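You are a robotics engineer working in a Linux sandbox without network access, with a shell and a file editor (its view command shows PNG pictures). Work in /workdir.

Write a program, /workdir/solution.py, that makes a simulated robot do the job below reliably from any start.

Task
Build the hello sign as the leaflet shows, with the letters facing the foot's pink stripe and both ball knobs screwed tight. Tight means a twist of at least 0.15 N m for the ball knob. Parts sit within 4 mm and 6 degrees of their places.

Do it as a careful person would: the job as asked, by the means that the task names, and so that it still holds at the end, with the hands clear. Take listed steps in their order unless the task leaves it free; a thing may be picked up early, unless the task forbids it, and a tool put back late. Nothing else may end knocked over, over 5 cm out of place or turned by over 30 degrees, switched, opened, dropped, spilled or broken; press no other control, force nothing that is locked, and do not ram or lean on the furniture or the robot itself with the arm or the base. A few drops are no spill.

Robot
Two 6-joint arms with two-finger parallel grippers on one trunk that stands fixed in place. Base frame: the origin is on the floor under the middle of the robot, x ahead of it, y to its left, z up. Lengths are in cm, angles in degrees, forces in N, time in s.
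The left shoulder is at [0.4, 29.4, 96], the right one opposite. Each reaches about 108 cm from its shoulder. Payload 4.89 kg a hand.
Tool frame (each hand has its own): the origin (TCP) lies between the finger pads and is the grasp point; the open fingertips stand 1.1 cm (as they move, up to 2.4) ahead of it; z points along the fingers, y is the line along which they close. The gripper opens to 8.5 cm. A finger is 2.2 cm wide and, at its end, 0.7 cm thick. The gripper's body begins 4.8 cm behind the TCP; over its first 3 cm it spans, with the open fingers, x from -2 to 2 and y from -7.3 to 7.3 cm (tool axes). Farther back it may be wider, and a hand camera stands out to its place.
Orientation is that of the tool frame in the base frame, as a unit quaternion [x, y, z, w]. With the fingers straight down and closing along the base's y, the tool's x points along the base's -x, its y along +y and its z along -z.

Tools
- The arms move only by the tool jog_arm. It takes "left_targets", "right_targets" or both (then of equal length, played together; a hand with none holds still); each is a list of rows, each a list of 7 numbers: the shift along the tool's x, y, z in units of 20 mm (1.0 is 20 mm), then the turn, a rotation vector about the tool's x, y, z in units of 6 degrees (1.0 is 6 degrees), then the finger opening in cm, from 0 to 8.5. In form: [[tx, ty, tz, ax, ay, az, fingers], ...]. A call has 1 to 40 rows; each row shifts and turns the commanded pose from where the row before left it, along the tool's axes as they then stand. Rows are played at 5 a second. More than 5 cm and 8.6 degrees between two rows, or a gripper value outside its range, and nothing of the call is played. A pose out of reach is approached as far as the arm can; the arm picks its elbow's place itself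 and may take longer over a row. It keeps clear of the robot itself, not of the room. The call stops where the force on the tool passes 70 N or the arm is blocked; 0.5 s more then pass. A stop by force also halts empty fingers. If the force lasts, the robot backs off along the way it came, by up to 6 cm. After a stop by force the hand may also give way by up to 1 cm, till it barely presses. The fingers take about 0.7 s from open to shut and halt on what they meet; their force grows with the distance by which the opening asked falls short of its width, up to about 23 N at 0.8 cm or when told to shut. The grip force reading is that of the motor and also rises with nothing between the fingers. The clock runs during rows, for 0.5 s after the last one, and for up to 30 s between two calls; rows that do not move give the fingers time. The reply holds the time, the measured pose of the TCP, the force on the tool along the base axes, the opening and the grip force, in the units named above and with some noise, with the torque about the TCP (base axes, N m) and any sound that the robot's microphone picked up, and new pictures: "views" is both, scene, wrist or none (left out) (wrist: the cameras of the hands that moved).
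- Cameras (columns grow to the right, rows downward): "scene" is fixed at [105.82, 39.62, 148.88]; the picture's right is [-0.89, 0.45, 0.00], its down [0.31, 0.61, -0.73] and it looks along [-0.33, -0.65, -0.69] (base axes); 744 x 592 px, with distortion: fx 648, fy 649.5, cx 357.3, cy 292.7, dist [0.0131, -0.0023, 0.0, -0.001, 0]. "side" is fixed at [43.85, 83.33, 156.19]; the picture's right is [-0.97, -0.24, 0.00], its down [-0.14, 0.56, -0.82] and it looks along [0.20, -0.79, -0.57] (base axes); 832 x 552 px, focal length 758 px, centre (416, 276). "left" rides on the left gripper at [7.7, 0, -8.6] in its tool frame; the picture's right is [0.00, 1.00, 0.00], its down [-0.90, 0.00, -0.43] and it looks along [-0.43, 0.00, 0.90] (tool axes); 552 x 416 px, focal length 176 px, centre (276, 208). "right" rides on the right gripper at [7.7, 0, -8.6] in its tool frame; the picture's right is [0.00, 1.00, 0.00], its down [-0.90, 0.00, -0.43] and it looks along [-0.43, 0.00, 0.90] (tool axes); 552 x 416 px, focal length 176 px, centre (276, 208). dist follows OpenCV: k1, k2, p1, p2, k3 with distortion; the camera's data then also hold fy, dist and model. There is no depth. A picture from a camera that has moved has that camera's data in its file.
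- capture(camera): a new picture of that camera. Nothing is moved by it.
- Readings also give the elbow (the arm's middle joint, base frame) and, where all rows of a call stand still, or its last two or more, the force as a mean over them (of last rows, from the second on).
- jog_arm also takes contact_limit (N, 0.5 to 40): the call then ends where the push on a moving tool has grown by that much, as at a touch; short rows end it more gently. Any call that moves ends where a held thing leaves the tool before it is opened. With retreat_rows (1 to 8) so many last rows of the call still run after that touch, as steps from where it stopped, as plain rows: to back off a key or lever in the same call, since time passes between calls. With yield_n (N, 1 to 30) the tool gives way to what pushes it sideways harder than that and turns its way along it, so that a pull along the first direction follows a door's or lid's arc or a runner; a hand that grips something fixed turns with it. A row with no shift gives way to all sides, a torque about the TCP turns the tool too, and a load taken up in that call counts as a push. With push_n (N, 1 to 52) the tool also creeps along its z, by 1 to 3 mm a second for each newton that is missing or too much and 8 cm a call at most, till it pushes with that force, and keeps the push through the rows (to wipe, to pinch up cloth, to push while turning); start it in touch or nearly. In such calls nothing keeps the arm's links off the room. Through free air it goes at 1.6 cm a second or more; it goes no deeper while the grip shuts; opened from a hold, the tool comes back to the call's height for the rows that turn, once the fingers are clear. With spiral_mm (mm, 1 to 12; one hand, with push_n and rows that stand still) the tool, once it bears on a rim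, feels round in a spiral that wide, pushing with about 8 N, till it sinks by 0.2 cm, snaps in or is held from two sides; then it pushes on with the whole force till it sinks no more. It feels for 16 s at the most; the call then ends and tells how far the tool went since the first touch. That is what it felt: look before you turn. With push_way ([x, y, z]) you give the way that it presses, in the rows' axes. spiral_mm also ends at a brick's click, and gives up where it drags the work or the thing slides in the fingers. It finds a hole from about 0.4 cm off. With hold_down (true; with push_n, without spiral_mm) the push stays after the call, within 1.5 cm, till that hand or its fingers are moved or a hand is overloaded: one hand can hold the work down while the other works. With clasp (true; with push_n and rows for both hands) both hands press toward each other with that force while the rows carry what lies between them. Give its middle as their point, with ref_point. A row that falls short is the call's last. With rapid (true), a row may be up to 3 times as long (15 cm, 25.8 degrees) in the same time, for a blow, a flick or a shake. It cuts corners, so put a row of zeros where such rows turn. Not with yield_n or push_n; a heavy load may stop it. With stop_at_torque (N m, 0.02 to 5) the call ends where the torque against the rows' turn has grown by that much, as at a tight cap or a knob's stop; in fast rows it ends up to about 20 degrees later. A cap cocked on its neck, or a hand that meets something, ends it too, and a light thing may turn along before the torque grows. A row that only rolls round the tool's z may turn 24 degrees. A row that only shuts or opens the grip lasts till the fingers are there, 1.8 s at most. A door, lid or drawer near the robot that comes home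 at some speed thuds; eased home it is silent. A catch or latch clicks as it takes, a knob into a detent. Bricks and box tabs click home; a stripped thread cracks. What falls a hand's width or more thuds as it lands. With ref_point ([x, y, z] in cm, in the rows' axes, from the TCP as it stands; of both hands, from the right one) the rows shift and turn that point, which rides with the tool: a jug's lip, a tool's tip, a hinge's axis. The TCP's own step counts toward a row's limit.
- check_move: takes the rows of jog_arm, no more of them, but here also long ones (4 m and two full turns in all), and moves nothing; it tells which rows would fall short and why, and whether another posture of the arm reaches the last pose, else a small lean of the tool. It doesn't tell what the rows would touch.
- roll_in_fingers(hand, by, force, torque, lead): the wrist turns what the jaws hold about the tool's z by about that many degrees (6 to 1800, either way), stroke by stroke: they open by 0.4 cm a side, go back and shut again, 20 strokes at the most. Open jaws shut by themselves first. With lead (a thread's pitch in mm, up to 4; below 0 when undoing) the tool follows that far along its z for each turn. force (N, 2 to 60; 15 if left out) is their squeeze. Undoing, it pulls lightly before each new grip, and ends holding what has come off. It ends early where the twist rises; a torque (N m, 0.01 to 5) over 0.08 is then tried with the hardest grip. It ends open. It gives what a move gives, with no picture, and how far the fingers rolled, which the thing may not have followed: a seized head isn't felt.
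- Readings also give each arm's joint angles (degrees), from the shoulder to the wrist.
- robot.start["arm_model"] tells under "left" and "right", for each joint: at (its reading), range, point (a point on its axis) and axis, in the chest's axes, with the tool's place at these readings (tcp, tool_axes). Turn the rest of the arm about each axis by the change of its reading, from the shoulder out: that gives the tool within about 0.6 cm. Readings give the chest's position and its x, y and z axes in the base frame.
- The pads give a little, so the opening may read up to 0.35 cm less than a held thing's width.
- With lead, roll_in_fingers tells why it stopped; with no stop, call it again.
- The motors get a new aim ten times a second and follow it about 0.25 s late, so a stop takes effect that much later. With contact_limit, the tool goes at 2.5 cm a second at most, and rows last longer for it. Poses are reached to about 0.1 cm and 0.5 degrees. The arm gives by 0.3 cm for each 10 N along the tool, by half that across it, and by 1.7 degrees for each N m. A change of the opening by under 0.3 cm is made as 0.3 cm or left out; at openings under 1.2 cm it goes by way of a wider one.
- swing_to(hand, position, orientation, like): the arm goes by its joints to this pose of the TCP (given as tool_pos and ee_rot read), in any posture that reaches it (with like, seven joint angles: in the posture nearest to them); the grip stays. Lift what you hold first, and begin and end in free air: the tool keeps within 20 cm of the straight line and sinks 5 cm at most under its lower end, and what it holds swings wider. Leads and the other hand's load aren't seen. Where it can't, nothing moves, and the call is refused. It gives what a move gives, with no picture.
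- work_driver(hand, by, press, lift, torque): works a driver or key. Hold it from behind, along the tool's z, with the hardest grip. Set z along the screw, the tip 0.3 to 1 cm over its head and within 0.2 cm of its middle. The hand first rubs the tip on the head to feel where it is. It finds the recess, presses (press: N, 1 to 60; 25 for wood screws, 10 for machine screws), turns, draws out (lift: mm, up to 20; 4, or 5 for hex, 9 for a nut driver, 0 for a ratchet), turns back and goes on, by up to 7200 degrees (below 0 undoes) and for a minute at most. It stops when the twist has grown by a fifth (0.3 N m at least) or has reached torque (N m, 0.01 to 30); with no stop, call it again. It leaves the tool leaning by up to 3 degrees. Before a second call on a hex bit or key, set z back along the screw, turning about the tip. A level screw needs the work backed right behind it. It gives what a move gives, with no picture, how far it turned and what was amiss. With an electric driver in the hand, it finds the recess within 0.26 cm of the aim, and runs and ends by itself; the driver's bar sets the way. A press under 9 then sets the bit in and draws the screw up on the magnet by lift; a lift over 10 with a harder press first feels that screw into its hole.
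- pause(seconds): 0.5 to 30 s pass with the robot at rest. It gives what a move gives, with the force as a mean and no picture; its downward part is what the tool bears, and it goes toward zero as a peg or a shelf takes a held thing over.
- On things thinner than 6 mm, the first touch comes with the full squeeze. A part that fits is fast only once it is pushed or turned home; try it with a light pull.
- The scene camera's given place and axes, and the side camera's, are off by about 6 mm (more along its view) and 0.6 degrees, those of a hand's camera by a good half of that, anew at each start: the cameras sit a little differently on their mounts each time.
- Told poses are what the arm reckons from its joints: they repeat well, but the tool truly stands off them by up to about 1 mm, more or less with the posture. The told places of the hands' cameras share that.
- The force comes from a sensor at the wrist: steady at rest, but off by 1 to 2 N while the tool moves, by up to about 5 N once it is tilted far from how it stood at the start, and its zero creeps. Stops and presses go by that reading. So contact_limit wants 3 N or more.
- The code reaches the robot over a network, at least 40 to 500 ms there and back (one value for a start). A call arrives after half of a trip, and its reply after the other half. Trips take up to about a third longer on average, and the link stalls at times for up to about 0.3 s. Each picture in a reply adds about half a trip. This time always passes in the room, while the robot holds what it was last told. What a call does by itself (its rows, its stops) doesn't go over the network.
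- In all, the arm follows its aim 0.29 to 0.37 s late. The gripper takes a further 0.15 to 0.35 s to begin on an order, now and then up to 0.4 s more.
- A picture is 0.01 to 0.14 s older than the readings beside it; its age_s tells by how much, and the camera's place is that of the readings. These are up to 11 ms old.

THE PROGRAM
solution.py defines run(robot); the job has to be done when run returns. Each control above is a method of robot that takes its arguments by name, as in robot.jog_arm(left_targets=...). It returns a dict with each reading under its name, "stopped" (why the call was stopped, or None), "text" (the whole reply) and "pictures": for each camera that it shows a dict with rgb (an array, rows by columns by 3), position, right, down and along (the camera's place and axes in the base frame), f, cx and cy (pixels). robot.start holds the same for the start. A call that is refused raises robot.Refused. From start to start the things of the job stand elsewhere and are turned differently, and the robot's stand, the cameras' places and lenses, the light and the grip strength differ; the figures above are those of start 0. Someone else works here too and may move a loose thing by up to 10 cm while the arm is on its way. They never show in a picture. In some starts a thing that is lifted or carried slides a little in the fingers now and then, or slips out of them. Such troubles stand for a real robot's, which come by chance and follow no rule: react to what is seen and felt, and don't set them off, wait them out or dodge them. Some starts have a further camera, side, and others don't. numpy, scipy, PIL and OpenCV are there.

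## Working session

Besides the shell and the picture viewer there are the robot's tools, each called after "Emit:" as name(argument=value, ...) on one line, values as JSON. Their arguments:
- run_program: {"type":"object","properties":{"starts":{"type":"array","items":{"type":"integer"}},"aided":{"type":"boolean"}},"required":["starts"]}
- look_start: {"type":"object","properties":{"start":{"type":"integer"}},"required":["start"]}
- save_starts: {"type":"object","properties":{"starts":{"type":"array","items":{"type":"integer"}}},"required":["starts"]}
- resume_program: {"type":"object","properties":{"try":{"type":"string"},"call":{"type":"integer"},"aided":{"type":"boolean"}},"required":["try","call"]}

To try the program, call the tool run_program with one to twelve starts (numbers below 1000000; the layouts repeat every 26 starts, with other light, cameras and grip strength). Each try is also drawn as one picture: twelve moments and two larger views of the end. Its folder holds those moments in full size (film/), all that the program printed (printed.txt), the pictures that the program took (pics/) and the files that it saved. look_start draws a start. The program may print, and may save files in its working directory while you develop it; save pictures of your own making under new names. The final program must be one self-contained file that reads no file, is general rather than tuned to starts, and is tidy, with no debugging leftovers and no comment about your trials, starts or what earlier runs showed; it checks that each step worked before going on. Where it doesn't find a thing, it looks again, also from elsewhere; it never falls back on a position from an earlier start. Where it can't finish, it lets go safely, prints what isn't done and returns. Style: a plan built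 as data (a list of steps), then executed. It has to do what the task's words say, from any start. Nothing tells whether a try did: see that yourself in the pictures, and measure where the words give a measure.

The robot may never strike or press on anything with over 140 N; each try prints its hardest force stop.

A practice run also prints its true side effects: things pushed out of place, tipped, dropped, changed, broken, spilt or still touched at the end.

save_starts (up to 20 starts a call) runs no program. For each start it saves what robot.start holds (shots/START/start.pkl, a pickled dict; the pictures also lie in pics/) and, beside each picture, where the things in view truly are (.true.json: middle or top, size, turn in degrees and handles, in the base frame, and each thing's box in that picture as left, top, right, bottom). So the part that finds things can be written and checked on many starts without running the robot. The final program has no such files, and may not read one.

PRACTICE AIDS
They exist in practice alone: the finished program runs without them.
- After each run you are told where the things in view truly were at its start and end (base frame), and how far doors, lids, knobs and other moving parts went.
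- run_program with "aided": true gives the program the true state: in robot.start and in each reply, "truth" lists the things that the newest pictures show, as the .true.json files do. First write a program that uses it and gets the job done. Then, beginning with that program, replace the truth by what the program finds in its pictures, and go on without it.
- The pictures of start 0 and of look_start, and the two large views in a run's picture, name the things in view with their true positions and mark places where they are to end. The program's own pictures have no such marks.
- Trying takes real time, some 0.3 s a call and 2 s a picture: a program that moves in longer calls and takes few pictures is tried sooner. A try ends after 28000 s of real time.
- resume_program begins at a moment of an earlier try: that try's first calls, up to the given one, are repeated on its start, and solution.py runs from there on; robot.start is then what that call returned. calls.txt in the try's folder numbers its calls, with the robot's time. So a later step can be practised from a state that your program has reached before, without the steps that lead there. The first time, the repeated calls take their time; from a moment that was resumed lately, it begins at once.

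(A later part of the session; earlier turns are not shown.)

```bash
cd /workdir && cat dev/f_see.py
```

```text
# ---------------------------------------------------------------- seeing

HUE_TABLE = np.array(list(HUES.values()), np.float32)
SHADE_TABLE = np.array(list(SHADES.values()), np.float32)
TINTS = np.array([turn(Z, direction)[:2, 0] * (least > 0) / (1.2 * least + 0.05) for direction, _, least, _ in HUES.values()]
                 + [(0, 0)] * len(SHADES), np.float32)
BRIGHT = COLOURS.index("bright")
ON_TABLE = (2, 2, 1e-4, 1e-3, 1e-3, 15)       # how far a pose may be off: three shifts, three turns
ANY_WAY = (2, 2, 1, 8, 8, 15)
TOPS = (1.0, 3.2, 4.0)                        # of the holder, the block and the foot, on which a part may lie
PLAIN = 14.0                                  # by this much one way of lying has to lead all others


@dataclass(eq=False)
class Thing:
    kind: Kind
    pose: np.ndarray = None
    sure: bool = False      # it need not be examined
    guessed: bool = False   # it could not be seen which way round it is
    handled: bool = False   # it has been in the fingers
    seated: bool = False    # it has been built in

    @property
    def boxes(self):
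        return self.kind.boxes.at(self.pose)

    @property
    def middle(self):
        return carry(self.pose, [self.kind.middle])[0]

    def room(self, others, enough=1.0):
        """How far it is from other boxes, up to `enough`."""
        return clearance(self.boxes.frames[None], self.boxes.halves, others, enough)[0]


@dataclass(eq=False)
class Camera:
    """How far a camera may be off its told pose, and how far it was found to be."""
    spread: tuple
    error: np.ndarray = field(default_factory=lambda: np.zeros(6))


def tone(rgb):
    """Pixel values on a scale on which a change of light is a shift."""
    return np.log((rgb + 10) / (295 - rgb))


def hue(rgb):
    return -np.diff(tone(rgb), axis=-1)


class View:
    """A picture, its camera's geometry, and the robot's parts that stood in it."""

    def __init__(self, picture, camera, robot_boxes):
        self.camera = camera
        self.robot_boxes = robot_boxes.only(robot_boxes.distances(np.array(picture["position"])) > 0.5)
        self.rgb = cv2.GaussianBlur(picture["rgb"].astype(np.float32), (0, 0), 0.5)
        axes = np.stack([picture[name] for name in ("right", "down", "along")], 1)
        self.told = pose(picture["position"], Rotation.from_matrix(axes).as_matrix())
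        self.focal = np.array([picture["f"], picture.get("fy", picture["f"])])
        self.centre = np.array([picture["cx"], picture["cy"]]) - 0.5
        self.distortion = picture.get("dist", np.zeros(5))
        self.table_hue = np.array([0.4, 0.46], np.float32)

    @property
    def frame(self):
        return twisted(self.told, self.camera.error)

    def project(self, points):
        """Pixel places and depths of points, and which of them fall into the picture."""
        local = carry(inverse(self.frame), points)
        depth = local[..., 2]
        x, y = np.moveaxis(local[..., :2] / np.maximum(depth, 1e-3)[..., None], -1, 0)
        k1, k2, p1, p2, k3 = self.distortion
        r = x * x + y * y
        gain = 1 + r * (k1 + r * (k2 + r * k3))
        pixels = self.centre + self.focal * np.stack([x * gain + 2 * p1 * x * y + p2 * (r + 2 * x * x),
                                                      y * gain + 2 * p2 * x * y + p1 * (r + 2 * y * y)], -1)
        inside = (pixels > 3).all(-1) & (pixels < np.array(self.rgb.shape[1::-1]) - 4).all(-1) & (r < 6) & (depth > 2)
        return pixels, depth, inside

    def shows(self, points, blinds):
        """Which points are in the picture with neither the robot nor one of the blinds before them."""
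        shown = self.project(points)[2]
        shown[shown] = ~Boxes.joined([self.robot_boxes, blinds]).hide(self.frame[:3, 3], points[shown])
        return shown

    def colours(self, pixels):
        """The picture's colours at a table of pixel places."""
        return cv2.remap(self.rgb, pixels.astype(np.float32), None, cv2.INTER_LINEAR, borderMode=cv2.BORDER_REPLICATE)

    def balance(self, points, blinds):
        """Takes the table's hue from points of its top."""
        pixels = self.project(points[self.shows(points, blinds)])[0]
        if len(pixels) > 30:
            rgb = self.colours(pixels[None])[0]
            hues, usable = hue(rgb), (rgb[:, 0] > 45) & (rgb[:, 0] < 250)
            for width in (0.25, 0.12, 0.08, 0.08):
                weights = usable * np.exp(-((hues - self.table_hue) ** 2).sum(1) / (2 * width ** 2))
                self.table_hue = np.float32((weights @ hues + self.table_hue) / (weights.sum() + 1))

    def evidence(self, rgb, colours):
        """How much a table of pixels speaks for the colour given for each of its rows."""
        colours = np.broadcast_to(colours, rgb.shape[:1])[:, None]
        direction, spread, least, most = np.moveaxis(HUE_TABLE[np.minimum(colours, len(HUES) - 1)], -1, 0)
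        a, b = np.moveaxis(hue(rgb) - self.table_hue, -1, 0)
        strength, off = np.hypot(a, b), (np.degrees(np.arctan2(b, a)) - direction + 180) % 360 - 180
        own = (np.clip(0.5 + (strength - least) / np.abs(least) * 1.4, 0, 1) * np.clip(0.5 + 2 * (1 - strength / most), 0, 1)
               * np.clip((rgb.max(-1) - 12) / 16, 0, 1) / (1 + np.square(np.square(off / spread))))
        channels = tone(np.dstack([rgb, rgb.min(-1)]))
        return np.where(colours < len(HUES), own, (channels * SHADE_TABLE[np.maximum(colours - len(HUES), 0)]).sum(-1))


class Outline:
    """Samples along what a view should show of a thing's outlines."""

    def __init__(self, thing, view, blinds):
        look, frame = thing.kind.look, view.frame
        eye = carry(inverse(thing.pose), frame[None, :3, 3])[0]
        rim = look.outline(eye)
        rim = rim[view.shows(carry(thing.pose, look.points[rim]), blinds)]
        patches, rays = look.patches[rim], look.points[rim] - eye
        across = np.cross(rays, look.steps[rim])
        inward = np.einsum("ni,ni->n", look.middles[patches] - eye, unit(across))
        outward = unit(across) * -np.sign(inward)[:, None] @ thing.pose[:3, :3].T
        flat = outward @ frame[:3, :2]
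        self.view, self.colours, self.patches = view, look.colours[patches], patches
        self.points = carry(thing.pose, look.points[rim])
        self.pixels, depths, _ = view.project(self.points)
        self.normals = unit(flat)
        self.gains = outward * (view.focal[0] / depths / np.linalg.norm(flat, axis=1))[:, None]
        lengths = np.linalg.norm(across, axis=1) * view.focal[0] / depths / np.linalg.norm(rays, axis=1)
        self.halves = np.abs(inward) * np.linalg.norm(self.gains, axis=1)
        self.weights = np.minimum(lengths / 3, 1) * np.clip(self.halves - 0.6, 0, 1)

    def profiles(self, offsets, moved=0):
        """The colours across each sample, and two measures of its own colour there: an absolute and a relative one."""
        rgb = self.view.colours(self.pixels[:, None] + moved + offsets[..., None] * self.normals[:, None])
        absolute, tints = self.view.evidence(rgb, self.colours), TINTS[self.colours, None]
        return rgb, np.array([absolute, np.where(tints.any(-1), (hue(rgb) * tints).sum(-1), absolute)])

    def matches(self, moved=0):
        """How well each sample parts its patch's colour from another one, from -1 to 1."""
        if not len(self.points):
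            return np.zeros(0)
        depths = np.clip(self.halves, 1, np.maximum(2, 0.25 * np.linalg.norm(self.gains, axis=1)))
        evidence = self.profiles(depths[:, None] * (-1, 1), moved)[1]
        return np.clip(evidence[..., 0] - evidence[..., 1], -1, 1).max(0)

    def edges(self, reach):
        """How far out from each sample its edge lies in the picture (pixels), and how plain that edge is."""
        stride = max(0.5, reach / 8)
        offsets = stride * np.arange(-int(reach / stride) - 4, int(reach / stride) + 5)
        rgb, evidence = self.profiles(offsets)
        slope = np.linalg.norm(rgb[:, 2:] - rgb[:, :-2], axis=-1)
        spans = np.lib.stride_tricks.sliding_window_view(evidence, 3, -1).mean(-1)
        step = np.clip(spans[..., :-6] - spans[..., 6:], 0, 1).mean(0)
        before, slope, after, offsets = slope[:, 2:-4], slope[:, 3:-3], slope[:, 4:-2], offsets[4:-4]
        contrast = slope / (slope + 0.08 * rgb[:, 4:-4].mean(-1) + 4)
        plain = step * contrast * ((slope >= before) & (slope > after))
        best = np.arange(len(plain)), (plain / (1 + (offsets / reach) ** 2)).argmax(1)
        bend = np.maximum(2 * slope[best] - before[best] - after[best], 1e-6)
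        return offsets[best[1]] + stride * np.clip((after[best] - before[best]) / bend / 2, -0.5, 0.5), plain[best]


def in_radians(spread):
    return np.r_[spread[:3], np.radians(spread[3:])]


def fit(things, views, blinds, spread, reaches=(6, 4, 2.5, 2), axes=None, cameras=()):
    """Moves things, and corrects cameras, till the outlines lie on the views' edges.

    `blinds` gives what may hide a thing. `spread` tells how far each may be off, along `axes` (a pose) if given, else
    along the base's axes at its middle.
    """
    anchors = [pose(thing.middle) if axes is None else axes for thing in things]
    held = [inverse(anchor) @ thing.pose for anchor, thing in zip(anchors, things)]
    state = np.array([np.zeros(6)] * len(things) + [camera.error for camera in cameras])
    stiffness = np.concatenate([in_radians(spread)] * len(things) + [in_radians(c.spread) for c in cameras]) ** -2.0

    def moments(frame, outline):
        gains = outline.gains @ frame[:3, :3]
        return np.hstack([gains, np.cross(carry(inverse(frame), outline.points), gains)])

    for reach in reaches:
        rows, offsets, weights = [np.zeros((0, state.size))], [[]], [[]]
        for number, thing in enumerate(things):
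            before = blinds(thing)
            for outline in (Outline(thing, view, before) for view in views):
                if len(outline.points):
                    slopes = np.zeros((len(outline.points), *state.shape))
                    slopes[:, number] = moments(anchors[number] @ pose(state[number, :3]), outline)
                    if outline.view.camera in cameras:
                        slopes[:, len(things) + cameras.index(outline.view.camera)] = -moments(outline.view.frame, outline)
                    offset, plain = outline.edges(reach)
                    rows.append(slopes.reshape(len(slopes), -1))
                    offsets.append(offset)
                    weights.append(plain * outline.weights)
        rows, offsets, weights = map(np.concatenate, (rows, offsets, weights))
        step = np.zeros(state.size)
        for width in reach * np.array([1, 0.5, 0.3, 0.25]):
            trusted = rows.T * weights / (1 + ((offsets - rows @ step) / width) ** 2) ** 2
            step = np.linalg.solve(trusted @ rows + np.diag(stiffness), trusted @ offsets - stiffness * state.ravel())
        state += step.reshape(state.shape)
        for thing, anchor, hold, twist in zip(things, anchors, held, state):
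            thing.pose = twisted(anchor, twist) @ hold
        for camera, error in zip(cameras, state[len(things):]):
            camera.error = error.copy()


def align(views, things, blinds):
    """Turns the camera of some views, by up to two degrees, so that they best bear out the things' outlines."""
    outlines = [Outline(thing, view, blinds(thing)) for thing in things for view in views]
    span = np.arange(-24.0, 25, 2)
    right, down = max(itertools.product(span, span),
                      key=lambda moved: sum(outline.weights @ outline.matches(moved) for outline in outlines))
    views[0].camera.error = views[0].camera.error + np.r_[0, 0, 0, down, -right, 0] / views[0].focal[0]


def agreement(thing, views, blinds):
    """Per patch, how much of a thing's outlines the views should show, and how much of that they bear out."""
    totals = np.zeros((2, len(thing.kind.look.colours)))
    for view in views:
        outline = Outline(thing, view, blinds)
        np.add.at(totals[0], outline.patches, outline.weights)
        np.add.at(totals[1], outline.patches, outline.weights * outline.matches())
    return totals


# ---------------------------------------------------------------- finding things

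def sample(views, points, colour, blinds):
    """For each view, the evidence for a colour at a table of points; NaN where it does not show them."""
    return np.array([np.where(view.shows(points, blinds), view.evidence(view.colours(view.project(points)[0]), colour),
                              np.nan) for view in views])


def agreed(evidence):
    """What several views make of their samples together."""
    return np.float32(np.nansum(evidence, 0) / (np.isfinite(evidence).sum(0) + 0.7))


def rises(light, least, most):
    """Summed over the views, by how much each row of their samples is brighter just after it than just before."""
    light = np.pad(light, ((0, 0), (2, 2), (0, 0)), constant_values=np.nan)
    rise = np.minimum(light[:, 3:-1], light[:, 4:]) - np.maximum(light[:, :-4], light[:, 1:-3])
    return np.nan_to_num(np.clip(rise, 0, most) - least).sum(0)


def find_table(views):
    """The table's near right corner. Its top is brighter than what lies beyond its front edge and its end."""
    span = np.arange(-130.0, 131)
    light = sample(views, grid(span, span, TABLE_TOP), BRIGHT, NOTHING).astype(np.float32)
    out, along = np.arange(25.0, 90), np.arange(-110.0, 110)
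    lines = []
    for angle in range(-70, 71):
        cells = np.float32(carry(turn(Z, angle), grid(out, along))[..., 1::-1] - span[0])
        turned = np.array([cv2.remap(one, cells, None, cv2.INTER_NEAREST, borderValue=np.nan) for one in light])
        runs = np.cumsum(rises(turned, 0.5, 1.5)[:, ::-1], 1)
        gains = (runs - np.minimum.accumulate(runs, 1))[:, ::-1]
        row = gains.max(1).argmax()
        lines.append((gains.max(), angle, out[row], gains[row]))
    _, angle, front, gains = max(lines)
    edge = shift(z=TABLE_TOP) @ turn(Z, angle) @ shift(x=front)
    for view in views:
        view.balance(carry(edge, grid(np.arange(2.0, 36), along[gains.argmax()] + np.arange(5.0, 70))), NOTHING)
    return Thing(TABLE, to_table_end(edge, along, views, 0.4 * gains))


def to_table_end(edge, ends, views, bonus=0.0):
    """Slides a pose along the table's front edge to where the table ends."""
    points = carry(edge, grid(np.arange(1.0, 45), ends).swapaxes(0, 1))
    rise = sum(rises(sample(views, points, colour, NOTHING), 0.03, 0.5) for colour in (BRIGHT, TABLE.look.colour))
    return edge @ shift(y=ends[(rise.sum(1) + bonus).argmax()])


def guesses(kind, views, table, blinds, count=3, cell=0.5):
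    """Poses in which a kind of thing best covers its colour, as the views agree on it; the likeliest first."""
    xs, ys = np.arange(-3, 60, cell), np.arange(-3, 90, cell)
    span = cell * np.arange(-1, 1.001, 1 / int(np.abs(kind.boxes.corners()).max() / cell + 5))
    span *= len(span) // 2
    beside = np.max([top * (blinds.distances(carry(table, grid(xs, ys, top - 0.1))).min(-1) == 0) for top in TOPS], 0)
    beside = cv2.dilate(beside, np.ones((7, 7)))
    found = []
    for lie, floor in itertools.product(kind.lies, (0 * beside, beside)):
        middle = Thing(kind, lie).middle
        if floor.any() and (kind not in PARTS or kind.boxes.at(lie).corners()[:, 2].min() > 0.3):
            continue
        level = agreed(sample(views, carry(table, grid(xs, ys, floor + middle[2])), kind.look.colour, blinds))
        turned = turn(Z, np.arange(0, 180, 6))
        turned = turned @ shift(-middle[0], -middle[1]) @ lie
        scores = []
        for frame in turned:
            away = kind.boxes.at(frame).distances(grid(span, span, middle[2])).min(-1)
            inside, ring = away < 0.05, (away > 0.4) & (away < 1.4)
            kernel = np.float32(inside / inside.sum() - 0.7 * ring / ring.sum())
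            scores.append(cv2.filter2D(level, -1, kernel, borderType=cv2.BORDER_CONSTANT))
        best, which = np.max(scores, 0) * (floor >= floor.any()), np.argmax(scores, 0)
        for _ in range(count):
            i, j = np.unravel_index(best.argmax(), best.shape)
            found.append((best[i, j], table @ shift(xs[i], ys[j], floor[i, j]) @ turned[which[i, j]]))
            best[np.hypot(xs[:, None] - xs[i], ys - ys[j]) < 3] = -1
    found.sort(key=lambda pair: -pair[0])
    return [frame for score, frame in found if score > max(0.55 * found[0][0], 0.08)]


def merit(thing, views, blinds):
    expected, borne = agreement(thing, views, blinds).sum(1)
    return borne - 0.35 * expected


def likeness(thing, views, blinds):
    """How much of a thing's outlines the views should show, and which share of that they bear out."""
    expected, borne = agreement(thing, views, blinds).sum(1)
    return expected, borne / (expected + 1)


def find_leaflet(views, table):
    """The leaflet on its stand, at the back of the table's end."""
    tries = [Thing(LEAFLET, table @ shift(x, 27)) for x in (36, 39, 42, 45)]
    for leaflet in tries:
        fit([leaflet], views, lambda _: NOTHING, (5, 0.1, 0.002, 0.02, 0.02, 8), (16, 10, 6, 4))
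        ys = np.arange(-36.0, 36.1, 0.5)
        board = np.insert(grid(ys, np.arange(0.5, 20))[..., :2], 0, 0, -1)
        white = sample(views, carry(leaflet.pose @ BOARD, board), LEAFLET.look.colour, NOTHING)
        white = np.nansum(white, (0, 2)) / (np.isfinite(white).sum((0, 2)) + 1)
        window = np.r_[[-1] * 4, [1] * 4, [0.05] * 77, [1] * 4, [-1] * 4]
        leaflet.pose = leaflet.pose @ shift(y=ys[np.convolve(white, window, "valid").argmax() + len(window) // 2])
        fit([leaflet], views, lambda _: NOTHING, ON_TABLE, (8, 5, 3))
    return max(tries, key=lambda leaflet: merit(leaflet, views, NOTHING))


def sharpest(views, thing, blinds, count=6):
    """The views that show most of a thing."""
    return sorted(views, key=lambda view: -Outline(thing, view, blinds).weights.sum())[:count]


def differ(kind, a, b):
    return min(apart(a @ like, b)[1] for like in kind.alike) > 45


def ways(thing, views, blinds):
    """The thing in each turn that has the same outline, with its merit; the likeliest first."""
    twins = [Thing(thing.kind, thing.pose @ twin) for twin in thing.kind.twins]
    return sorted(((merit(twin, views, blinds), twin) for twin in twins), key=lambda way: -way[0])


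def overlaps(thing, others):
    """Whether much of a thing would be inside of others."""
    body = thing.boxes.only([0])
    return (others.distances(body.grown(-0.4 * body.halves).corners()).min(1, initial=1) < 0.05).mean() > 0.2


def tumbled(kind, near, views, blinds):
    """The pose near a place, in any turn, in which a kind of thing best covers its colours as the views agree on them."""
    random, body = np.random.default_rng(3), kind.boxes.at(pose(-kind.middle))
    cell = (np.abs(body.corners()).max() + 5) / 22
    corner = np.r_[near[:2] - 22 * cell, TABLE_TOP]
    cells = corner + cell * np.indices((45, 45, 30)).reshape(3, 45, -1).transpose(1, 2, 0)
    levels = {colour: agreed(sample(views, cells, colour, blinds)).reshape(45, 45, 30) for colour in kind.box_colours}
    inner = carry(body.frames, random.uniform(-1, 1, (len(body.frames), 30, 3)) * body.grown(-0.25).halves[:, None])
    outer = random.uniform(-1, 1, (400, 3)) * (body.halves[0] + 1.3)
    outer = outer[body.distances(outer).min(1) > 0.6][:40]
    shares = [1, 1 if kind in TULIPS else 0.3][:len(inner)]

    def cover(frames, points, colour):
        places = (carry(frames, points) - corner) / cell
        return map_coordinates(levels[colour], np.moveaxis(places, -1, 0), order=1).mean(-1)

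    chances = levels[kind.look.colour].ravel().astype(float) ** 4 + 1e-12
    frames = pose(random.choice(cells.reshape(-1, 3), 15000, p=chances / chances.sum()),
                  Rotation.random(15000, random).as_matrix())
    for spread in np.geomspace(1, 0.1, 8):
        scores = sum(share * cover(frames, *box) for share, *box in zip(shares, inner, kind.box_colours))
        frames = frames[np.argsort(0.7 * cover(frames, outer, kind.look.colour) - scores)[:60]]
        steps = spread * random.normal(0, 1, (2, 20, 60, 3))
        steps = pose(cell * steps[0], Rotation.from_rotvec(0.15 * steps[1].reshape(-1, 3)).as_matrix().reshape(20, 60, 3, 3))
        frames = np.concatenate([frames, *(frames @ steps)])
    return frames[0] @ pose(-kind.middle)


def can_rest(thing, others):
    """Whether a thing is neither sunk into the table or into others, nor afloat."""
    corners = thing.boxes.only([0]).corners()
    lowest = min(Thing(thing.kind, lie).middle[2] for lie in thing.kind.lies)
    return (corners[:, 2].min() > TABLE_TOP - 0.6 and others.grown(-0.4).distances(corners).min() > 0
            and (thing.middle[2] < TABLE_TOP + lowest + 0.6 or thing.room(others) < 0.8))


def settle(kind, frames, views, blinds, spread):
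    """The ways in which a thing may lie near some poses, with their merits; the likeliest first."""
    found = []
    for frame in frames:
        for reaches in ((8, 5, 4), (4, 3, 2)):
            thing = Thing(kind, frame)
            fit([thing], views, lambda _: blinds, spread, reaches)
            ranked = [(score, twin) for score, twin in ways(thing, views, blinds)
                      if spread is ANY_WAY or np.allclose(abs(twin.pose[2]), abs(thing.pose[2]), atol=0.05)]
            frame = ranked[0][1].pose
        found += ranked
    return sorted(found, key=lambda way: -way[0])


def or_leaning(level, views, blinds):
    """The ways in which a part may lean if the views clearly speak for that, else the level ones given."""
    best, thing = level[0]
    kind, (expected, share) = thing.kind, likeness(thing, views, blinds)
    alone = thing.room(blinds) > 0.3 or kind is KNOB or kind in (HEART, *TULIPS) and thing.pose[2, 2] > 0.999
    if kind not in PARTS or alone and share > 0.85:
        return level
    starts = [thing.pose, tumbled(kind, thing.middle, views, blinds)]
    if kind in (POST, RAIL):
        starts += list(starts[1] @ turn(np.eye(3)[kind.boxes.halves[0].argmax()], [45, 90, 135]))
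    leaning = [way for way in settle(kind, starts, views, blinds, ANY_WAY) if can_rest(way[1], blinds)]
    return leaning if leaning and leaning[0][0] > best + (0.2 if alone else 0.05) * (abs(best) + expected / 2) else level


def find(kind, views, table, blinds, hints=(), upright=False):
    """The thing of a kind that the views bear out best, or None; and by how much its turn leads any other.

    An `upright` thing is taken to stand on its head only if that is plain to see.
    """
    def credit(ranked):
        thing = ranked[0][1]
        possible = carry(inverse(table), [thing.middle])[0, 0] > 0 and not overlaps(thing, blinds)
        return possible * likeness(thing, views, blinds)[1]

    frames, level, found = [*hints, *guesses(kind, views, table, blinds)], [], []
    while frames and not (level and credit(level[-1]) > 0.7):
        spot = Thing(kind, frames[0])
        here = np.array([np.linalg.norm((Thing(kind, frame).middle - spot.middle)[:2]) < 2.5 for frame in frames])
        level.append(settle(kind, itertools.compress(frames, here), sharpest(views, spot, blinds), blinds, ON_TABLE))
        frames = list(itertools.compress(frames, ~here))
    for ranked in sorted(level, key=credit, reverse=True)[:4]:
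        found.append(or_leaning(ranked, sharpest(views, ranked[0][1], blinds), blinds))
        if credit(found[-1]) > 0.7:
            break
    ranked = max(found, key=credit, default=None)
    if not ranked or credit(ranked) < 0.25:
        return None, 0
    ranked = [(score - 1.5 * PLAIN * (upright and way.pose[2, 2] < -0.5), way) for score, way in ranked]
    best, thing = max(ranked, key=lambda way: way[0])
    lead = best - max((score for score, other in ranked if differ(kind, thing.pose, other.pose)), default=0)
    return thing, lead * (credit(ranked) > 0.45)
```

```bash
cd /workdir && cat dev/x_log.py dev/x_t4.py lg.py mkr.py st2f.py stuck.py ed.py
```

```text
# ---------------------------------------------------------------- dev only
import pickle, time, traceback, types
np.set_printoptions(precision=2,suppress=True,linewidth=200)
NAMES={'foot':'sign foot','post':'grooved post','rail':'top rail','knob':'ball knob','heart':'heart topper','tulip block':'tulip block','tile holder':'tile holder'}
D=types.SimpleNamespace(truth=[],n=0,b=None,f=open('log.txt','w'),caps=open('caps.pkl','wb'),t=0)
def log(*a):print(*a,file=D.f,flush=True)
def who(k=3,n=5):return '<'.join(f.name for f in traceback.extract_stack()[-k:-k-n:-1] if not f.name.startswith(('<','w_')))
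def terr(th):
    k=th.kind;n=NAMES.get(k.name,'letter tile' if 'letter' in k.name else 'wooden tulip' if 'tulip' in k.name else None)
    c=[t for t in D.truth if t['name']==n]
    if not c or th.pose is None:return ''
    cs=k.boxes.corners();mid=carry(th.pose,[(cs.min(0)+cs.max(0))/2 if k is not KNOB else (0,0,-.275)])[0]
    t=min(c,key=lambda t:np.linalg.norm(t['centre']-mid));tilt=np.degrees(np.arccos(np.clip(th.pose[2,2],-1,1)))
    return f"err {mid-t['centre']} yaw {(heading(th.pose[:3,0])-t['yaw']+180)%360-180:.0f} tilt {tilt:.0f}/{t['tilt']}"
class Logged:
    def __init__(s,robot):s._r=robot;s.start=robot.start;s.Refused=robot.Refused
    def __getattr__(s,name):
        def w_call(**kw):
            r=getattr(s._r,name)(**kw);D.n+=1;D.t=r.get('t',D.t)
            h='left' if 'left_targets' in kw else 'right' if 'right_targets' in kw else D.b.arm.side
            if name=='capture':
                if 'truth' in r:D.truth=list({(t['name'],tuple(t['centre'])):t for t in (D.truth if D.last=='capture' else [])+r['truth']}.values())
                D.pic=r['pictures'][kw['camera']];log(' ',D.n,'capture',kw['camera'],who(3,4))
            else:log(' ',D.n,name,who(5),len(kw.get(h+'_targets',[])),{k:v for k,v in kw.items() if 'targets' not in k and k!='views'} or '',D.t,r.get(h+'_tool_pos'),r.get(h+'_contact_force'),r.get(h+'_finger_gap'),r.get('stopped') or '',*[l for l in r['text'].split('\n') if 'sound' in l or (name=='roll_in_fingers' and 'roll' in l)])
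            D.last=name;D.text=r['text']
            return r
        return w_call
def wrap(cls,name):
    def deco(f):
        old=getattr(cls,name);setattr(cls,name,lambda *a,**k:f(old,*a,**k))
    return deco
@wrap(Builder,'__init__')
def w_init(old,b,*a):D.b=b;D.last='';old(b,*a)
@wrap(Eyes,'capture')
def w_cap(old,e,name=None):
    v=old(e,name);m=e.mover
    pickle.dump(dict(n=D.n,cam=name or e.arm.side,pic=D.pic,boxes=(v.robot_boxes.frames,v.robot_boxes.halves),error=v.camera.error,hue=v.table_hue,table=e.bench.table.pose,
        things=[(t.kind.name,t.pose,t.seated) for t in e.bench.things],truth=D.truth,tool=e.arm.tool,gap=e.arm.gap,joints=e.arm.joints,held=m.part and (e.bench.things.index(m.part),m.hold),who=who(3,4)),D.caps);D.caps.flush()
    return v
_find=find
def find(kind,views,table,blinds,*a,**k):
    t,lead=_find(kind,views,table,blinds,*a,**k)
    log('FIND',D.n,kind.name,len(views),'lead %.0f'%lead,*(['like %.0f %.2f'%likeness(t,views,blinds),t.middle,terr(t)] if t else ['NONE']))
    return t,lead
@wrap(Eyes,'refit')
def w_refit(old,e,t,views,spread,*a,**k):
    p=t.pose;before=terr(t);r=old(e,t,views,spread,*a,**k)
    log('REFIT',D.n,who(3,2),t.kind.name,r,'like %.0f %.2f'%likeness(t,views,e.bench.blinds(t)),'moved %.2f %.1f'%apart(p,t.pose),'|',before,'->',terr(t));return r
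@wrap(Eyes,'glance')
def w_glance(old,e):
    r=old(e);u=[t.kind.name for t in e.bench.things if not t.sure and t.kind is not LEAFLET]
    if u:log('DOUBT',D.n,u)
    return r
@wrap(Eyes,'survey')
def w_survey(old,e):
    old(e);log('TABLE',e.bench.table.pose[:3,3],heading(e.bench.table.pose[:3,0]),[c.error*[1,1,1,57,57,57] for c in e.cameras.values()])
@wrap(Builder,'carry')
def w_carry(old,b,part,m,src):
    g=part.kind.grasps;sl=lambda P:round(np.degrees(np.arccos(min(1,-(P@g.tools[m.grasp])[2,2]))))
    log('CARRY',D.n,part.kind.name,'last' if m.last else 'host' if m.stance.host else 'table','cost %.1f'%m.cost,'g',m.grasp,g.widths[m.grasp],'slants',sl(m.source),sl(m.target),'wider',m.wider,'to',m.target[:3,3]);old(b,part,m,src)
@wrap(Builder,'do')
def w_do(old,b,step):
    log('STEP',D.n,step.title,'t',D.t,'cpu %.0f'%time.process_time());old(b,step)
    log('DONE',D.n,*[l for l in D.text.split('\n') if 'hardest' in l])
    pickle.dump(dict(table=b.bench.table.pose,things=[(t.kind.name,t.pose,t.sure,t.seated) for t in b.bench.things],errors={k:c.error for k,c in b.eyes.cameras.items()},idle=(b.bench.idle_arm.frames,b.bench.idle_arm.halves),
        todo=[(s.title,b.bench.things.index(b.part_for[s]) if s in b.part_for else None) for s in b.todo[1:]],side=b.arm.side),open(f'state{D.n}.pkl','wb'))
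_print=print
def print(*a,**k):
    _print(*a,**k)
    if 'file' not in k:log('PRINT',D.n,*a)
def final(r):
    r.capture(camera='scene');T=D.truth;f=[t for t in T if t['name']=='sign foot']
    if not f:return
    F=D.b.foot.pose;F=pose((*f[0]['centre'][:2],74))@turn(Z,heading(F[:3,0]));out=[]
    for s in make_plan():
        if s.kind:
            m=re.match(r'err \[(.*)\] yaw (\S+) tilt \S+/(\S+)',terr(Thing(s.kind,F@s.seat)))
            if not m:out.append(s.kind.name+' ?');continue
            e=np.linalg.norm([float(x) for x in m[1].split()]);y=0 if len(s.kind.alike)>2 else (int(m[2])+90)%180-90 if s.kind in(RAIL,HEART,TILE_O,TILE_H) else int(m[2])
            out.append('%s %.2f/%d/%s'%(s.kind.name.replace('letter ','').replace(' tulip',''),e,abs(y),m[3]))
    log('PRINT',D.n,'FINAL',', '.join(out))
import re
_run=run
def run(robot):
    pickle.dump(dict(robot.start),open('start.pkl','wb'))
    r=Logged(robot);_run(r);final(r);log('END',D.n,D.t,'cpu %.0f'%time.process_time())

# induced drops: dev only
D.left=None;D.dropped=collections.Counter();D.rng=None
@wrap(Builder,'carry')
def w_c4(old,b,part,m,src):
    if D.rng is None:D.rng=np.random.default_rng(int(b.foot.pose[0,3]*1000))
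    D.armed=part.kind is not FOOT and not D.dropped[part] and D.rng.random()<(.35 if part.kind in (KNOB,*TILES) else .6);D.left=int(D.rng.integers(3,25))
    try:old(b,part,m,src)
    finally:D.armed=False
@wrap(Arm,'jog')
def w_j4(old,a,poses,**o):
    if not getattr(D,'armed',0) or not D.b.mover.part or o or a.gap>D.b.mover.width+.3:return old(a,poses,**o)
    if len(poses)<=D.left:D.left-=len(poses);return old(a,poses,**o)
    p=D.b.mover.part;old(a,poses[:D.left+1]);D.armed=False;D.dropped[p]+=1
    log('PRINT',D.n,'INDUCED',p.kind.name,'from',Thing(p.kind,a.tool@D.b.mover.hold).middle.round(0))
    a.grip(min(a.gap+1.5,8.5));a.stay(4);a.grip(0);raise Trouble('induced')
_sa=Builder.build_in
def bi4(b,step):
    _sa(b,step)
    if step.kind is KNOB and 'right' in step.title and not D.dropped['k']:D.dropped['k']=1;b.part_for[step].seated=False;raise Trouble('induced retighten')
Builder.build_in=bi4
import sys,re,glob
def short(l):return re.sub(r' +',' ',l.replace('err [','[').replace('letter ','').replace('Trouble while trying to ','').replace('; the commanded pose is now the measured one','').replace('[ ','[')).strip()[:330 if 'FINAL' in l else 190]
run=sys.argv[1].split('_')
for d in sorted(glob.glob(f'/workdir/runs/{int(run[0]):03d}_start{run[1] if len(run)>1 else "*"}')):
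    L=open(d+'/log.txt').read().split('\n');print('==',d[-14:])
    if len(sys.argv)>2:
        a,b=int(sys.argv[2]),int(sys.argv[3])
        for l in L:
            m=re.search(r'\d+',l)
            if m and a<=int(m.group())<=b and not l.startswith('DONE'):print(short(l.replace('jog_arm ','').replace("'contact_limit'",'cl').split('; the comm')[0].replace('(right hand): the force on the tool changed by as much as was asked','TOUCH')))
        continue
    seq=[]
    for l in L:
        w=l.split()
        if not w or l.startswith('  '):continue
        errs=re.findall(r'err \[([^\]]*)\] yaw (\S+) tilt (\S+)/(\S+)',l);e=max(abs(float(x)) for x in errs[-1][0].split()) if errs else 0
        if w[0]=='CARRY':
            m=re.match(r'CARRY (\d+) (.*) (last|host|table) cost.* g (\d+) ',l);seq.append(f"{m[1]}:{m[2].replace('letter ','').replace(' tulip','')}{dict(last='',host='^',table='~')[m[3]]}")
        elif w[0] in('PRINT','DOUBT') or w[0]=='REFIT' and (' True ' not in l or e>.45) or w[0]=='FIND' and ('NONE' in l or e>1):
            print(short(re.sub(r'\| .* ->','->',l)))
        elif w[0]=='END':print(' '.join(seq));print(l)
import sys,glob,pickle,base64,os
run=glob.glob(f'/workdir/runs/{int(sys.argv[1]):03d}_start{sys.argv[2]}')[0];S=pickle.load(open(f'{run}/state{sys.argv[3]}.pkl','rb'))
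st=pickle.load(open(run+'/start.pkl','rb'));S['model']=st['arm_model']
open('dev/x_resume.py','w').write('''
import base64
S=pickle.loads(base64.b64decode(%r))
KINDS={k.name:k for k in (*PARTS,FOOT,BLOCK,HOLDER,LEAFLET)}
find_table=lambda v:Thing(TABLE,S['table'])
first_views=lambda *a:None
@wrap(Builder,'__init__')
def w_resume(old,b,robot,plan):
    robot.start=dict(robot.start,arm_model=S['model']);old(b,robot,plan);D.n=%s
    b.bench.things=[Thing(KINDS[k],P,s,seated=z) for k,P,s,z in S['things']];b.bench.unknown=NOTHING;b.bench.idle_arm=Boxes(*S['idle'])
    for k,e in S['errors'].items():b.eyes.cameras[k].error=e
    left=list(plan);b.todo=[]
    for title,i in S['todo'][::-1]:
        s=next(s for s in left[::-1] if s.title==title);left.remove(s);b.todo.insert(0,s)
        if i is not None:b.part_for[s]=b.bench.things[i]
'''%(base64.b64encode(pickle.dumps(S)),sys.argv[3]))
os.system('./mkd.sh x_log.py x_resume.py '+' '.join(sys.argv[4:]));print(os.path.basename(run))
# st2f.py RUN_START CALL -> v/fail_<RUN_START>.pkl (for t53.py / stuck.py)
import sys,pickle,glob,numpy as np
r,s=sys.argv[1].split('_');d=f'runs/{int(r):03d}_start{s}';S=pickle.load(open(f'{d}/state{sys.argv[2]}.pkl','rb'))
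steps=[(t,j) for t,j in S['todo'] if j is not None]
pickle.dump((int(s)%26,S['table'],[(n,P,se) for n,P,su,se in S['things']],steps[0][1],steps,np.array([10,-20,110,80,90,0.])),open(f'v/fail_{r}_{s}.pkl','wb'))
import sys;argv=sys.argv[1:];sys.argv=sys.argv[:1]
exec(open('t24.py').read())
def load(f):
    i,T,things,k,steps,q=pickle.load(open(f,'rb'));b=setup(i);b.bench.things=[Thing(KINDS[n],P,True,seated=s) for n,P,s in things];todo=list(b.todo);b.todo=[]
    for title,j in steps:
        s=next(s for s in todo if s.title==title);todo.remove(s);b.todo.append(s);b.part_for[s]=b.bench.things[j]
    r=b.arm.robot;h=b.arm.side;T=b.arm.linkage.tool(q);r.r=dict(r.r);r.r.update({h+'_tool_pos':T[:3,3],h+'_ee_rot':Rotation.from_matrix(T[:3,:3]).as_quat(),h+'_joint angles':np.insert(q,2,0)});b.arm.reading=r.r
    return b,b.bench.things[k]
if argv and argv[0]!='-':
  for f in argv:
    b,p=load(f);step=b.step_of(p);t=time.process_time();P=p.pose;where=carry(inverse(b.bench.table.pose),[p.middle])[0,:2].round(0)
    n=lambda o:int(np.isfinite(b.planner.prices(p.kind,[b.bench.stance(p)],o,askew=True)[0]).sum());info=n(b.bench.obstacles(p)),n(b.bench.table.boxes)
    try:b.bring(p,lambda:b.goals(step));res='ok'
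    except Trouble as e:res='STUCK '+str(e)
    print(f.split("stuck_")[-1][:-4],p.kind.name,where,P[2,:3].round(0),info,res,' '.join(b.arm.robot.log),'%.1fs'%(time.process_time()-t),flush=True)
def sub(f,a,b,c=1):
    f='/workdir/dev/'+f+'.py';s=open(f).read();assert a in s,(f,a);assert c==0 or s.count(a)==1,('many',f,a);open(f,'w').write(s.replace(a,b))
def cut(f,a,b,new):
    f='/workdir/dev/'+f+'.py';s=open(f).read();i=s.index(a);j=s.index(b,i+1) if b else len(s);open(f,'w').write(s[:i]+new+s[j:])
```

```bash
cd /workdir && cat mock.py lib.py t46.py par.sh mk.sh; ls runs | tail -20
```

```text
exec(open('lib.py').read())
import types,traceback,os
W=pickle.load(open('v/worlds.pkl','rb'))
KINDS={k.name:k for k in (*PARTS,FOOT,BLOCK,HOLDER,LEAFLET)}
VERB=int(os.environ.get('V',0))
class Refused(Exception):pass
class Fake:
    Refused=Refused
    def __init__(s,i):
        s.start=pickle.load(open(f'/workdir/shots/{i}/start.pkl','rb'));s.r=dict(s.start);s.calls=s.rows=s.pics=0;s.b=None;s.log=[]
        s.L={h:Linkage(h,s.start) for h in('left','right')}
    def jog_arm(s,views=None,**kw):
        h='left' if 'left_targets' in kw else 'right';rows=kw[h+'_targets'];s.calls+=1;s.rows+=len(rows)
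        T=pose(s.r[h+'_tool_pos'],Rotation.from_quat(s.r[h+'_ee_rot']).as_matrix());q0=np.delete(s.r[h+'_joint angles'],2)
        assert 1<=len(rows)<=40
        for r in rows:
            assert np.linalg.norm(r[:3])*2<=5 and np.linalg.norm(r[3:6])*6<=8.6,r
            T=twisted(T,np.r_[2*np.array(r[:3]),np.radians(6*np.array(r[3:6]))]);q,ok=s.L[h].solve(T)
            if np.abs(q-q0).max()>40:print('JUMP',q0,q)
            if not ok and (np.maximum(JOINT_LOW-q,q-JOINT_HIGH).max()>2):print('OUT',q)
            q0=q
        g=rows[-1][6]
        if g==0:g=s.b.mover.width or 0
        s.r['stopped']=None
        s.r=dict(s.r);s.r.update({h+'_tool_pos':T[:3,3],h+'_ee_rot':Rotation.from_matrix(T[:3,:3]).as_quat(),h+'_joint angles':np.insert(q,2,0),h+'_finger_gap':g,'stopped':None})
        return s.r
    def pause(s,**kw):return s.r
    def roll_in_fingers(s,**kw):
        s.r=dict(s.r,stopped='the twist at the wrist rose to the torque asked for');return s.r
def capture(e,name=None):
    e.arm.robot.pics+=1;v=types.SimpleNamespace(frame=e.arm.tool@CAMERA_IN_TOOL if name is None else pose((105,39,148)));e.views.append(v);return v
Eyes.capture=capture
Eyes.refit=lambda *a,**k:True
Eyes.glance=lambda e:[e.capture(),e.capture("scene")]
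def spot(e,t):t.sure=True;return True
Eyes.spot=spot
def survey(e):
    for p in SURVEY:e.look(e.bench.place(*p),FAR)
    e.bench.things=[Thing(KINDS[n],P,True) for n,P in W[e.arm.robot.i][1]];e.bench.unknown=NOTHING;e.arm.robot.world=e.bench
Eyes.survey=survey
_pick=Builder.pick_up
def pick(b,e):
    t=time.process_time();m=_pick(b,e);part,then=e.part,e.then
    g=part.kind.grasps;sl=lambda P:round(np.degrees(np.arccos(min(1,-(P@g.tools[m.grasp])[2,2]))))
    n=part.kind.name.replace('letter ','').replace(' tulip','')
    b.arm.robot.log.append(n+('' if m.last else '~' if then is None else '^'))
    if VERB:print(f'  {part.kind.name:14} last {m.last} aside {then is not None} cost {m.cost:.1f} w {g.widths[m.grasp]} slants {sl(m.source)} {sl(m.target)} wider {m.wider} to',(inverse(b.bench.table.pose)@m.target)[:3,3],f'{time.process_time()-t:.1f}s')
    return m
Builder.pick_up=pick
_drag=Mover.drag
def drag(m,tool,step):
    m.arm.robot.log.append('DRAG');_drag(m,tool,step)
    if VERB:print('  drag',inverse(m.bench.table.pose)[:3,:3]@step,'slant %.0f'%np.degrees(np.arccos(min(1,-tool[2,2]))))
Mover.drag=drag
_init=Builder.__init__
def init(b,robot,plan):robot.b=b;_init(b,robot,plan)
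Builder.do=lambda b,step:getattr(b,step.action)(step)
def dump(b,part,f):pickle.dump((b.arm.robot.i,b.bench.table.pose,[(x.kind.name,x.pose,x.seated) for x in b.bench.things],b.bench.things.index(part),[(s.title,b.bench.things.index(b.part_for[s])) for s in b.steps],b.arm.joints),open(f,'wb'))
def give_up(b):traceback.print_exc(0);dump(b,b.part_for[b.steps[0]],f'v/fail_{b.arm.robot.i}.pkl')
Builder.give_up=give_up
Builder.__init__=init
if __name__=='__main__':
  for i in map(int,sys.argv[1:]):
    r=Fake(i);r.i=i;find_table=lambda v:Thing(TABLE,W[i][0]);t=time.process_time();err=''
    try:run(r)
    except BaseException as e:err=repr(e)+(traceback.format_exc() if not isinstance(e,(Trouble,SystemExit)) else '')
    print(i,f'{time.process_time()-t:.0f}s calls {r.calls} rows {r.rows} pics {r.pics}',' '.join(r.log),err,flush=True)
import sh,glob,sys,json,pickle,time
for f in ('a_geom','b_arm','c_kit','d_plan','e_arm','f_see','g_bench','h_eyes','i_build'): exec(compile(open(f'/workdir/dev/{f}.py').read(),f,'exec'))
np.set_printoptions(precision=2,suppress=True,linewidth=190)
def draw(view,things,blinds,f=2,box=None):
    im=sh.up(np.uint8(255*(view.rgb/255)**.7),f).copy()
    for t in things:
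        o=Outline(t,view,blinds(t));m=o.matches()
        for p,w,k in zip(o.pixels,o.weights,m):
            if w>.02:cv2.circle(im,tuple(int(x) for x in ((p+.5)*f-.5)*16),8,(0,255,0) if k>.3 else (255,0,0),-1,cv2.LINE_AA,4)
    if box is not None:
        c=(view.project(box[0][None])[0][0]*f).astype(int);r=box[1]*f;im=cv2.copyMakeBorder(im,2000,2000,2000,2000,0)[2000+c[1]-r:2000+c[1]+r,2000+c[0]-r:2000+c[0]+r]
    return im
def start_views(i):
    st=pickle.load(open(f'/workdir/shots/{i}/start.pkl','rb')) if isinstance(i,int) else i
    rb=Boxes.joined([Linkage(h,st).boxes(np.delete(st[h+'_joint angles'],2),8.5) for h in('left','right')])
    return [View(p,Camera((.4,.4,.5,.4,.4,.4) if c in('left','right') else (.6,.6,1,.6,.6,.6)),rb) for c,p in st['pictures'].items() if c!='side']
def data_views(run):
    S=sh.load(run);st=pickle.load(open(f'/workdir/runs/{run}/start.pkl','rb'));tr={}
    for s in S:
        for t in s['r']['truth']:tr[(t['name'],tuple(t['centre']))]=t
    h=S[1]['cam'];o='left' if h=='right' else 'right';L=Linkage(h,st);q=np.delete(st[o+'_joint angles'],2)
    idle=Linkage(o,st).boxes([q[0],-30,115,85,90,q[5]],8.5);cams={h:Camera((.4,.4,.5,.4,.4,.4)),'scene':Camera((.6,.6,1,.6,.6,.6))};V=[]
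    for s in S:
        p=s['pic']
        if s['cam']==h:T=pose(p['position'],np.stack([p['right'],p['down'],p['along']],1))@inverse(CAMERA_IN_TOOL)
        else:T=L.tool(np.delete(st[h+'_joint angles'],2));T[2,3]=106
        V.append(View(p,cams[s['cam']],Boxes.joined([idle,L.boxes(L.solve(T)[0],8.5)])))
    return V,list(cams.values()),list(tr.values()),st
NAMES={'foot':'sign foot','post':'grooved post','rail':'top rail','knob':'ball knob','heart':'heart topper','tulip block':'tulip block','tile holder':'tile holder'}
def true_pose(t):
    n=t['name'];P=pose(t['centre'])@turn(Z,t['yaw']);tilt=t['tilt']
    return {'sign foot':lambda:P@shift(z=-2),'tulip block':lambda:P@shift(z=-1.6),'tile holder':lambda:P@shift(z=-1.15)@turn(Z,90),
      'grooved post':lambda:P@turn(X,90 if tilt>45 else 0)@shift(z=-12.35),'letter tile':lambda:P@turn(X,-90 if tilt>45 else 0)@shift(y=.1),'top rail':lambda:P,
      'heart topper':lambda:P@shift(z=-2.25),'wooden tulip':lambda:P@shift(z=-t['size'][2]/2),'ball knob':lambda:P@turn(Y,-tilt)@shift(z=.27)}[n]()
def error(th,tr):
    k=th.kind;n=NAMES.get(k.name,'letter tile' if 'letter' in k.name else 'wooden tulip')
    c=[Thing(k,true_pose(t)) for t in tr if t['name']==n]
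    if not c:return None
    b=min(c,key=lambda o:np.linalg.norm(o.middle-th.middle))
    return th.middle-b.middle,min(apart(th.pose@a,b.pose)[1] for a in k.alike)
KINDS={k.name:k for k in (*PARTS,FOOT,BLOCK,HOLDER,LEAFLET)}
def caps(run):
    run=glob.glob(f'/workdir/runs/{run:03d}_*')[0] if isinstance(run,int) else run
    f=open(run+'/caps.pkl','rb');out=[]
    while True:
        try:out.append(pickle.load(f))
        except Exception:return out
def view_of(c,cams=None):
    cam=cams[c['cam']] if cams else Camera((.4,.4,.5,.4,.4,.4),c['error'])
    v=View(c['pic'],cam,Boxes(*c['boxes']));v.table_hue=c['hue'];v.n=c['n'];return v
def things_of(c):return [Thing(KINDS[n],P,True,seated=s) for n,P,s in c['things']]
def crop(view,p,r_cm,size=260,gamma=.75):
    px,d,_=view.project(np.array([p],float));r=r_cm*view.focal[0]/d[0];f=size/2/r
    M=np.array([[f,0,size/2-f*px[0,0]],[0,f,size/2-f*px[0,1]]]);im=cv2.warpAffine(np.uint8(255*(view.rgb/255)**gamma),M,(size,size),flags=cv2.INTER_CUBIC)
    cv2.putText(im,str(getattr(view,'n','')),(2,12),0,.45,(0,255,0),1);return im,M
def crop_fit(view,thing,blinds,r_cm,p=None,size=260):
    im,M=crop(view,thing.middle if p is None else p,r_cm,size);o=Outline(thing,view,blinds)
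    for q,w,k in zip(o.pixels@M[:,:2].T+M[:,2],o.weights,o.matches()):
        if w>.02:cv2.circle(im,tuple(int(x) for x in q),1,(0,255,0) if k>.3 else (255,0,0),-1)
    return im
def sets(which=None):
    for n,(D,T,things) in pickle.load(open('/workdir/v/sets.pkl','rb')).items():
        if which and n not in which:continue
        V=[];cams={}
        for d in D:
            v=View.__new__(View);vars(v).update(d['d']);v.rgb=v.rgb.astype(np.float32);v.robot_boxes=Boxes(*d['rb'])
            v.camera=cams.setdefault(d['scene'],camera_for('scene' if d['scene'] else 'x'));v.camera.error=d['err'];V.append(v)
        b=Bench(Thing(TABLE,T));b.things=[Thing(KINDS[k],P) for k,P in things if k!='leaflet' or 1];b.unknown=NOTHING
        yield n,V,b
exec(open('lib.py').read())
# survey replay on real runs
for run in sys.argv[1:]:
    C=caps('/workdir/runs/'+run)[:12];cams={c['cam']:camera_for(c['cam']) for c in C};V=[view_of(c,cams) for c in C];t0=time.time()
    tr=list({(t['name'],tuple(t['centre'])):t for c in C for t in c['truth']}.values())
    e=Eyes.__new__(Eyes);e.bench=b=Bench(Thing(TABLE,C[0]['table']));e.cameras=cams;k=[0]
    def look(*a):
        if k[0]==0:e.views=list(V)
        k[0]+=1
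    e.look=look;e.capture=lambda *a:None;info={}
    _f0=globals().setdefault('_f0',find)
    def find(kind,views,*a,**kw):
        t,l=_f0(kind,views,*a,**kw);info['last']=(l,likeness(t,views,a[1])[1] if t else 0);return t,l
    def search(thing):
        if not e.spot(thing):print('NONE',thing.kind.name);thing.pose=shift(z=-100)
        thing.info=info['last']
    e.search=search;e.survey()
    print(run,'%.0fs'%(time.time()-t0),b.table.pose[:3,3],heading(b.table.pose[:3,0]),{k:c.error*[1,1,1,57,57,57] for k,c in cams.items()})
    print(' '.join(f"{t.kind.name.replace('letter ','')[:6]}:{t.info[0]:.0f}/{t.info[1]:.2f}/{np.abs(x[0]).max():.2f}" for t in b.things[1:] for x in [error(t,tr)] if x))
#!/bin/bash
# par.sh script args... : two halves in parallel
export OMP_NUM_THREADS=1 OPENBLAS_NUM_THREADS=1
s=$1;shift;a=("$@");n=$(( (${#a[@]}+1)/2 ))
python3 $s ${a[@]:0:$n} > v/o1_$$.txt 2>&1 & python3 $s ${a[@]:$n} > v/o2_$$.txt 2>&1; wait; cat v/o1_$$.txt v/o2_$$.txt
rm v/o?_$$.txt
#!/bin/bash
cd /workdir/dev; cat "$@" > ../solution.py
038_start10
038_start21
038_start24
038_start7
039_start24
040_start24
041_start14
041_start22
041_start8
042_start1
042_start14
042_start16
042_start17
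042_start9
043_start11
043_start12
043_start13
043_start17
043_start2
043_start6
```

```bash
cd /workdir && ls runs/043_start6/*.pkl runs/043_start11/*.pkl | xargs -n1 basename | tr '\n' ' '; cat t24.py; grep -E "CARRY|STEP" runs/043_start11/log.txt | tail -14 | cut -c1-170
```

```text
caps.pkl start.pkl state106.pkl state140.pkl state161.pkl state184.pkl state209.pkl state231.pkl state255.pkl state278.pkl state328.pkl state401.pkl state43.pkl state447.pkl state479.pkl state598.pkl state621.pkl state623.pkl caps.pkl start.pkl state102.pkl state148.pkl state189.pkl state214.pkl state240.pkl state278.pkl state300.pkl state322.pkl state372.pkl state418.pkl state466.pkl state47.pkl state488.pkl state61.pkl state908.pkl state930.pkl state932.pkl __name__='x'
exec(open('mock.py').read())
def setup(i):
    global find_table
    r=Fake(i);r.i=i;find_table=lambda v:Thing(TABLE,W[i][0])
    b=Builder(r,make_plan());b.bench.things=[Thing(KINDS[n],P,True) for n,P in W[i][1]];b.bench.unknown=NOTHING;return b
def why(b,p,st=None,askew=True):
    st=st or b.bench.stance(p);B=b.bench;n=lambda o:int(np.isfinite(b.planner.prices(p.kind,[st],o,askew=askew)[0]).sum())
    far=Boxes.spanning((900,901,0,1,0,1));tb=B.table.boxes;room=Boxes.joined([tb,ROOM.at(B.table.pose)])
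    fixed=Boxes.joined([room,*[t.boxes for t in B.things if t.kind not in PARTS and t is not p]])
    print('  ',p.kind.name,(inverse(B.table.pose)@st.pose)[:3,3],'free',n(far),'table',n(tb),'room',n(room),'fixed',n(fixed),'all',n(B.obstacles(p)),'| each',{t.kind.name:n(Boxes.joined([room,t.boxes])) for t in B.things if t is not p and n(Boxes.joined([room,t.boxes]))<n(room)*.7})
if sys.argv[1:]:
  for a in sys.argv[1:]:
    i,k=a.split(':');b=setup(int(i));print(i)
    for p in b.bench.things:
        if k in p.kind.name:why(b,p)
STEP 328 screw on the right knob t 807.9 cpu 96
CARRY 333 knob table cost 9.1 g 11 2.7 slants 13 62 wider 0.0 to [ 65.41 -30.38  75.9 ]
CARRY 355 knob table cost 8.6 g 6 2.7 slants 38 37 wider 0.0 to [ 73.46 -48.36  75.9 ]
CARRY 381 knob last cost 0.0 g 0 2.7 slants 0 0 wider 0.0 to [ 76.41 -34.38 100.2 ]
STEP 401 plug in the heart t 1109.4 cpu 106
CARRY 408 red tulip table cost 13.7 g 17 2.4 slants 45 41 wider 0.0 to [ 87.35 -14.14  74.3 ]
CARRY 427 heart last cost 0.2 g 15 1.2 slants 7 7 wider 0.0 to [ 76.38 -30.03  97.2 ]
STEP 447 plug in the yellow tulip t 1192.5 cpu 111
CARRY 453 yellow tulip last cost 2.1 g 9 2.4 slants 30 30 wider 0.0 to [ 74.22 -22.05  74.6 ]
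STEP 479 plug in the red tulip t 1242.4 cpu 112
CARRY 581 red tulip last cost 4.4 g 17 2.4 slants 43 45 wider 0.0 to [ 78.42 -22.02  74.6 ]
STEP 598 plug in the purple tulip t 1521.8 cpu 135
CARRY 605 purple tulip last cost 2.1 g 9 2.4 slants 30 30 wider 0.0 to [ 76.44 -38.03  74.6 ]
STEP 621 draw the hand back t 1562.7 cpu 136
```

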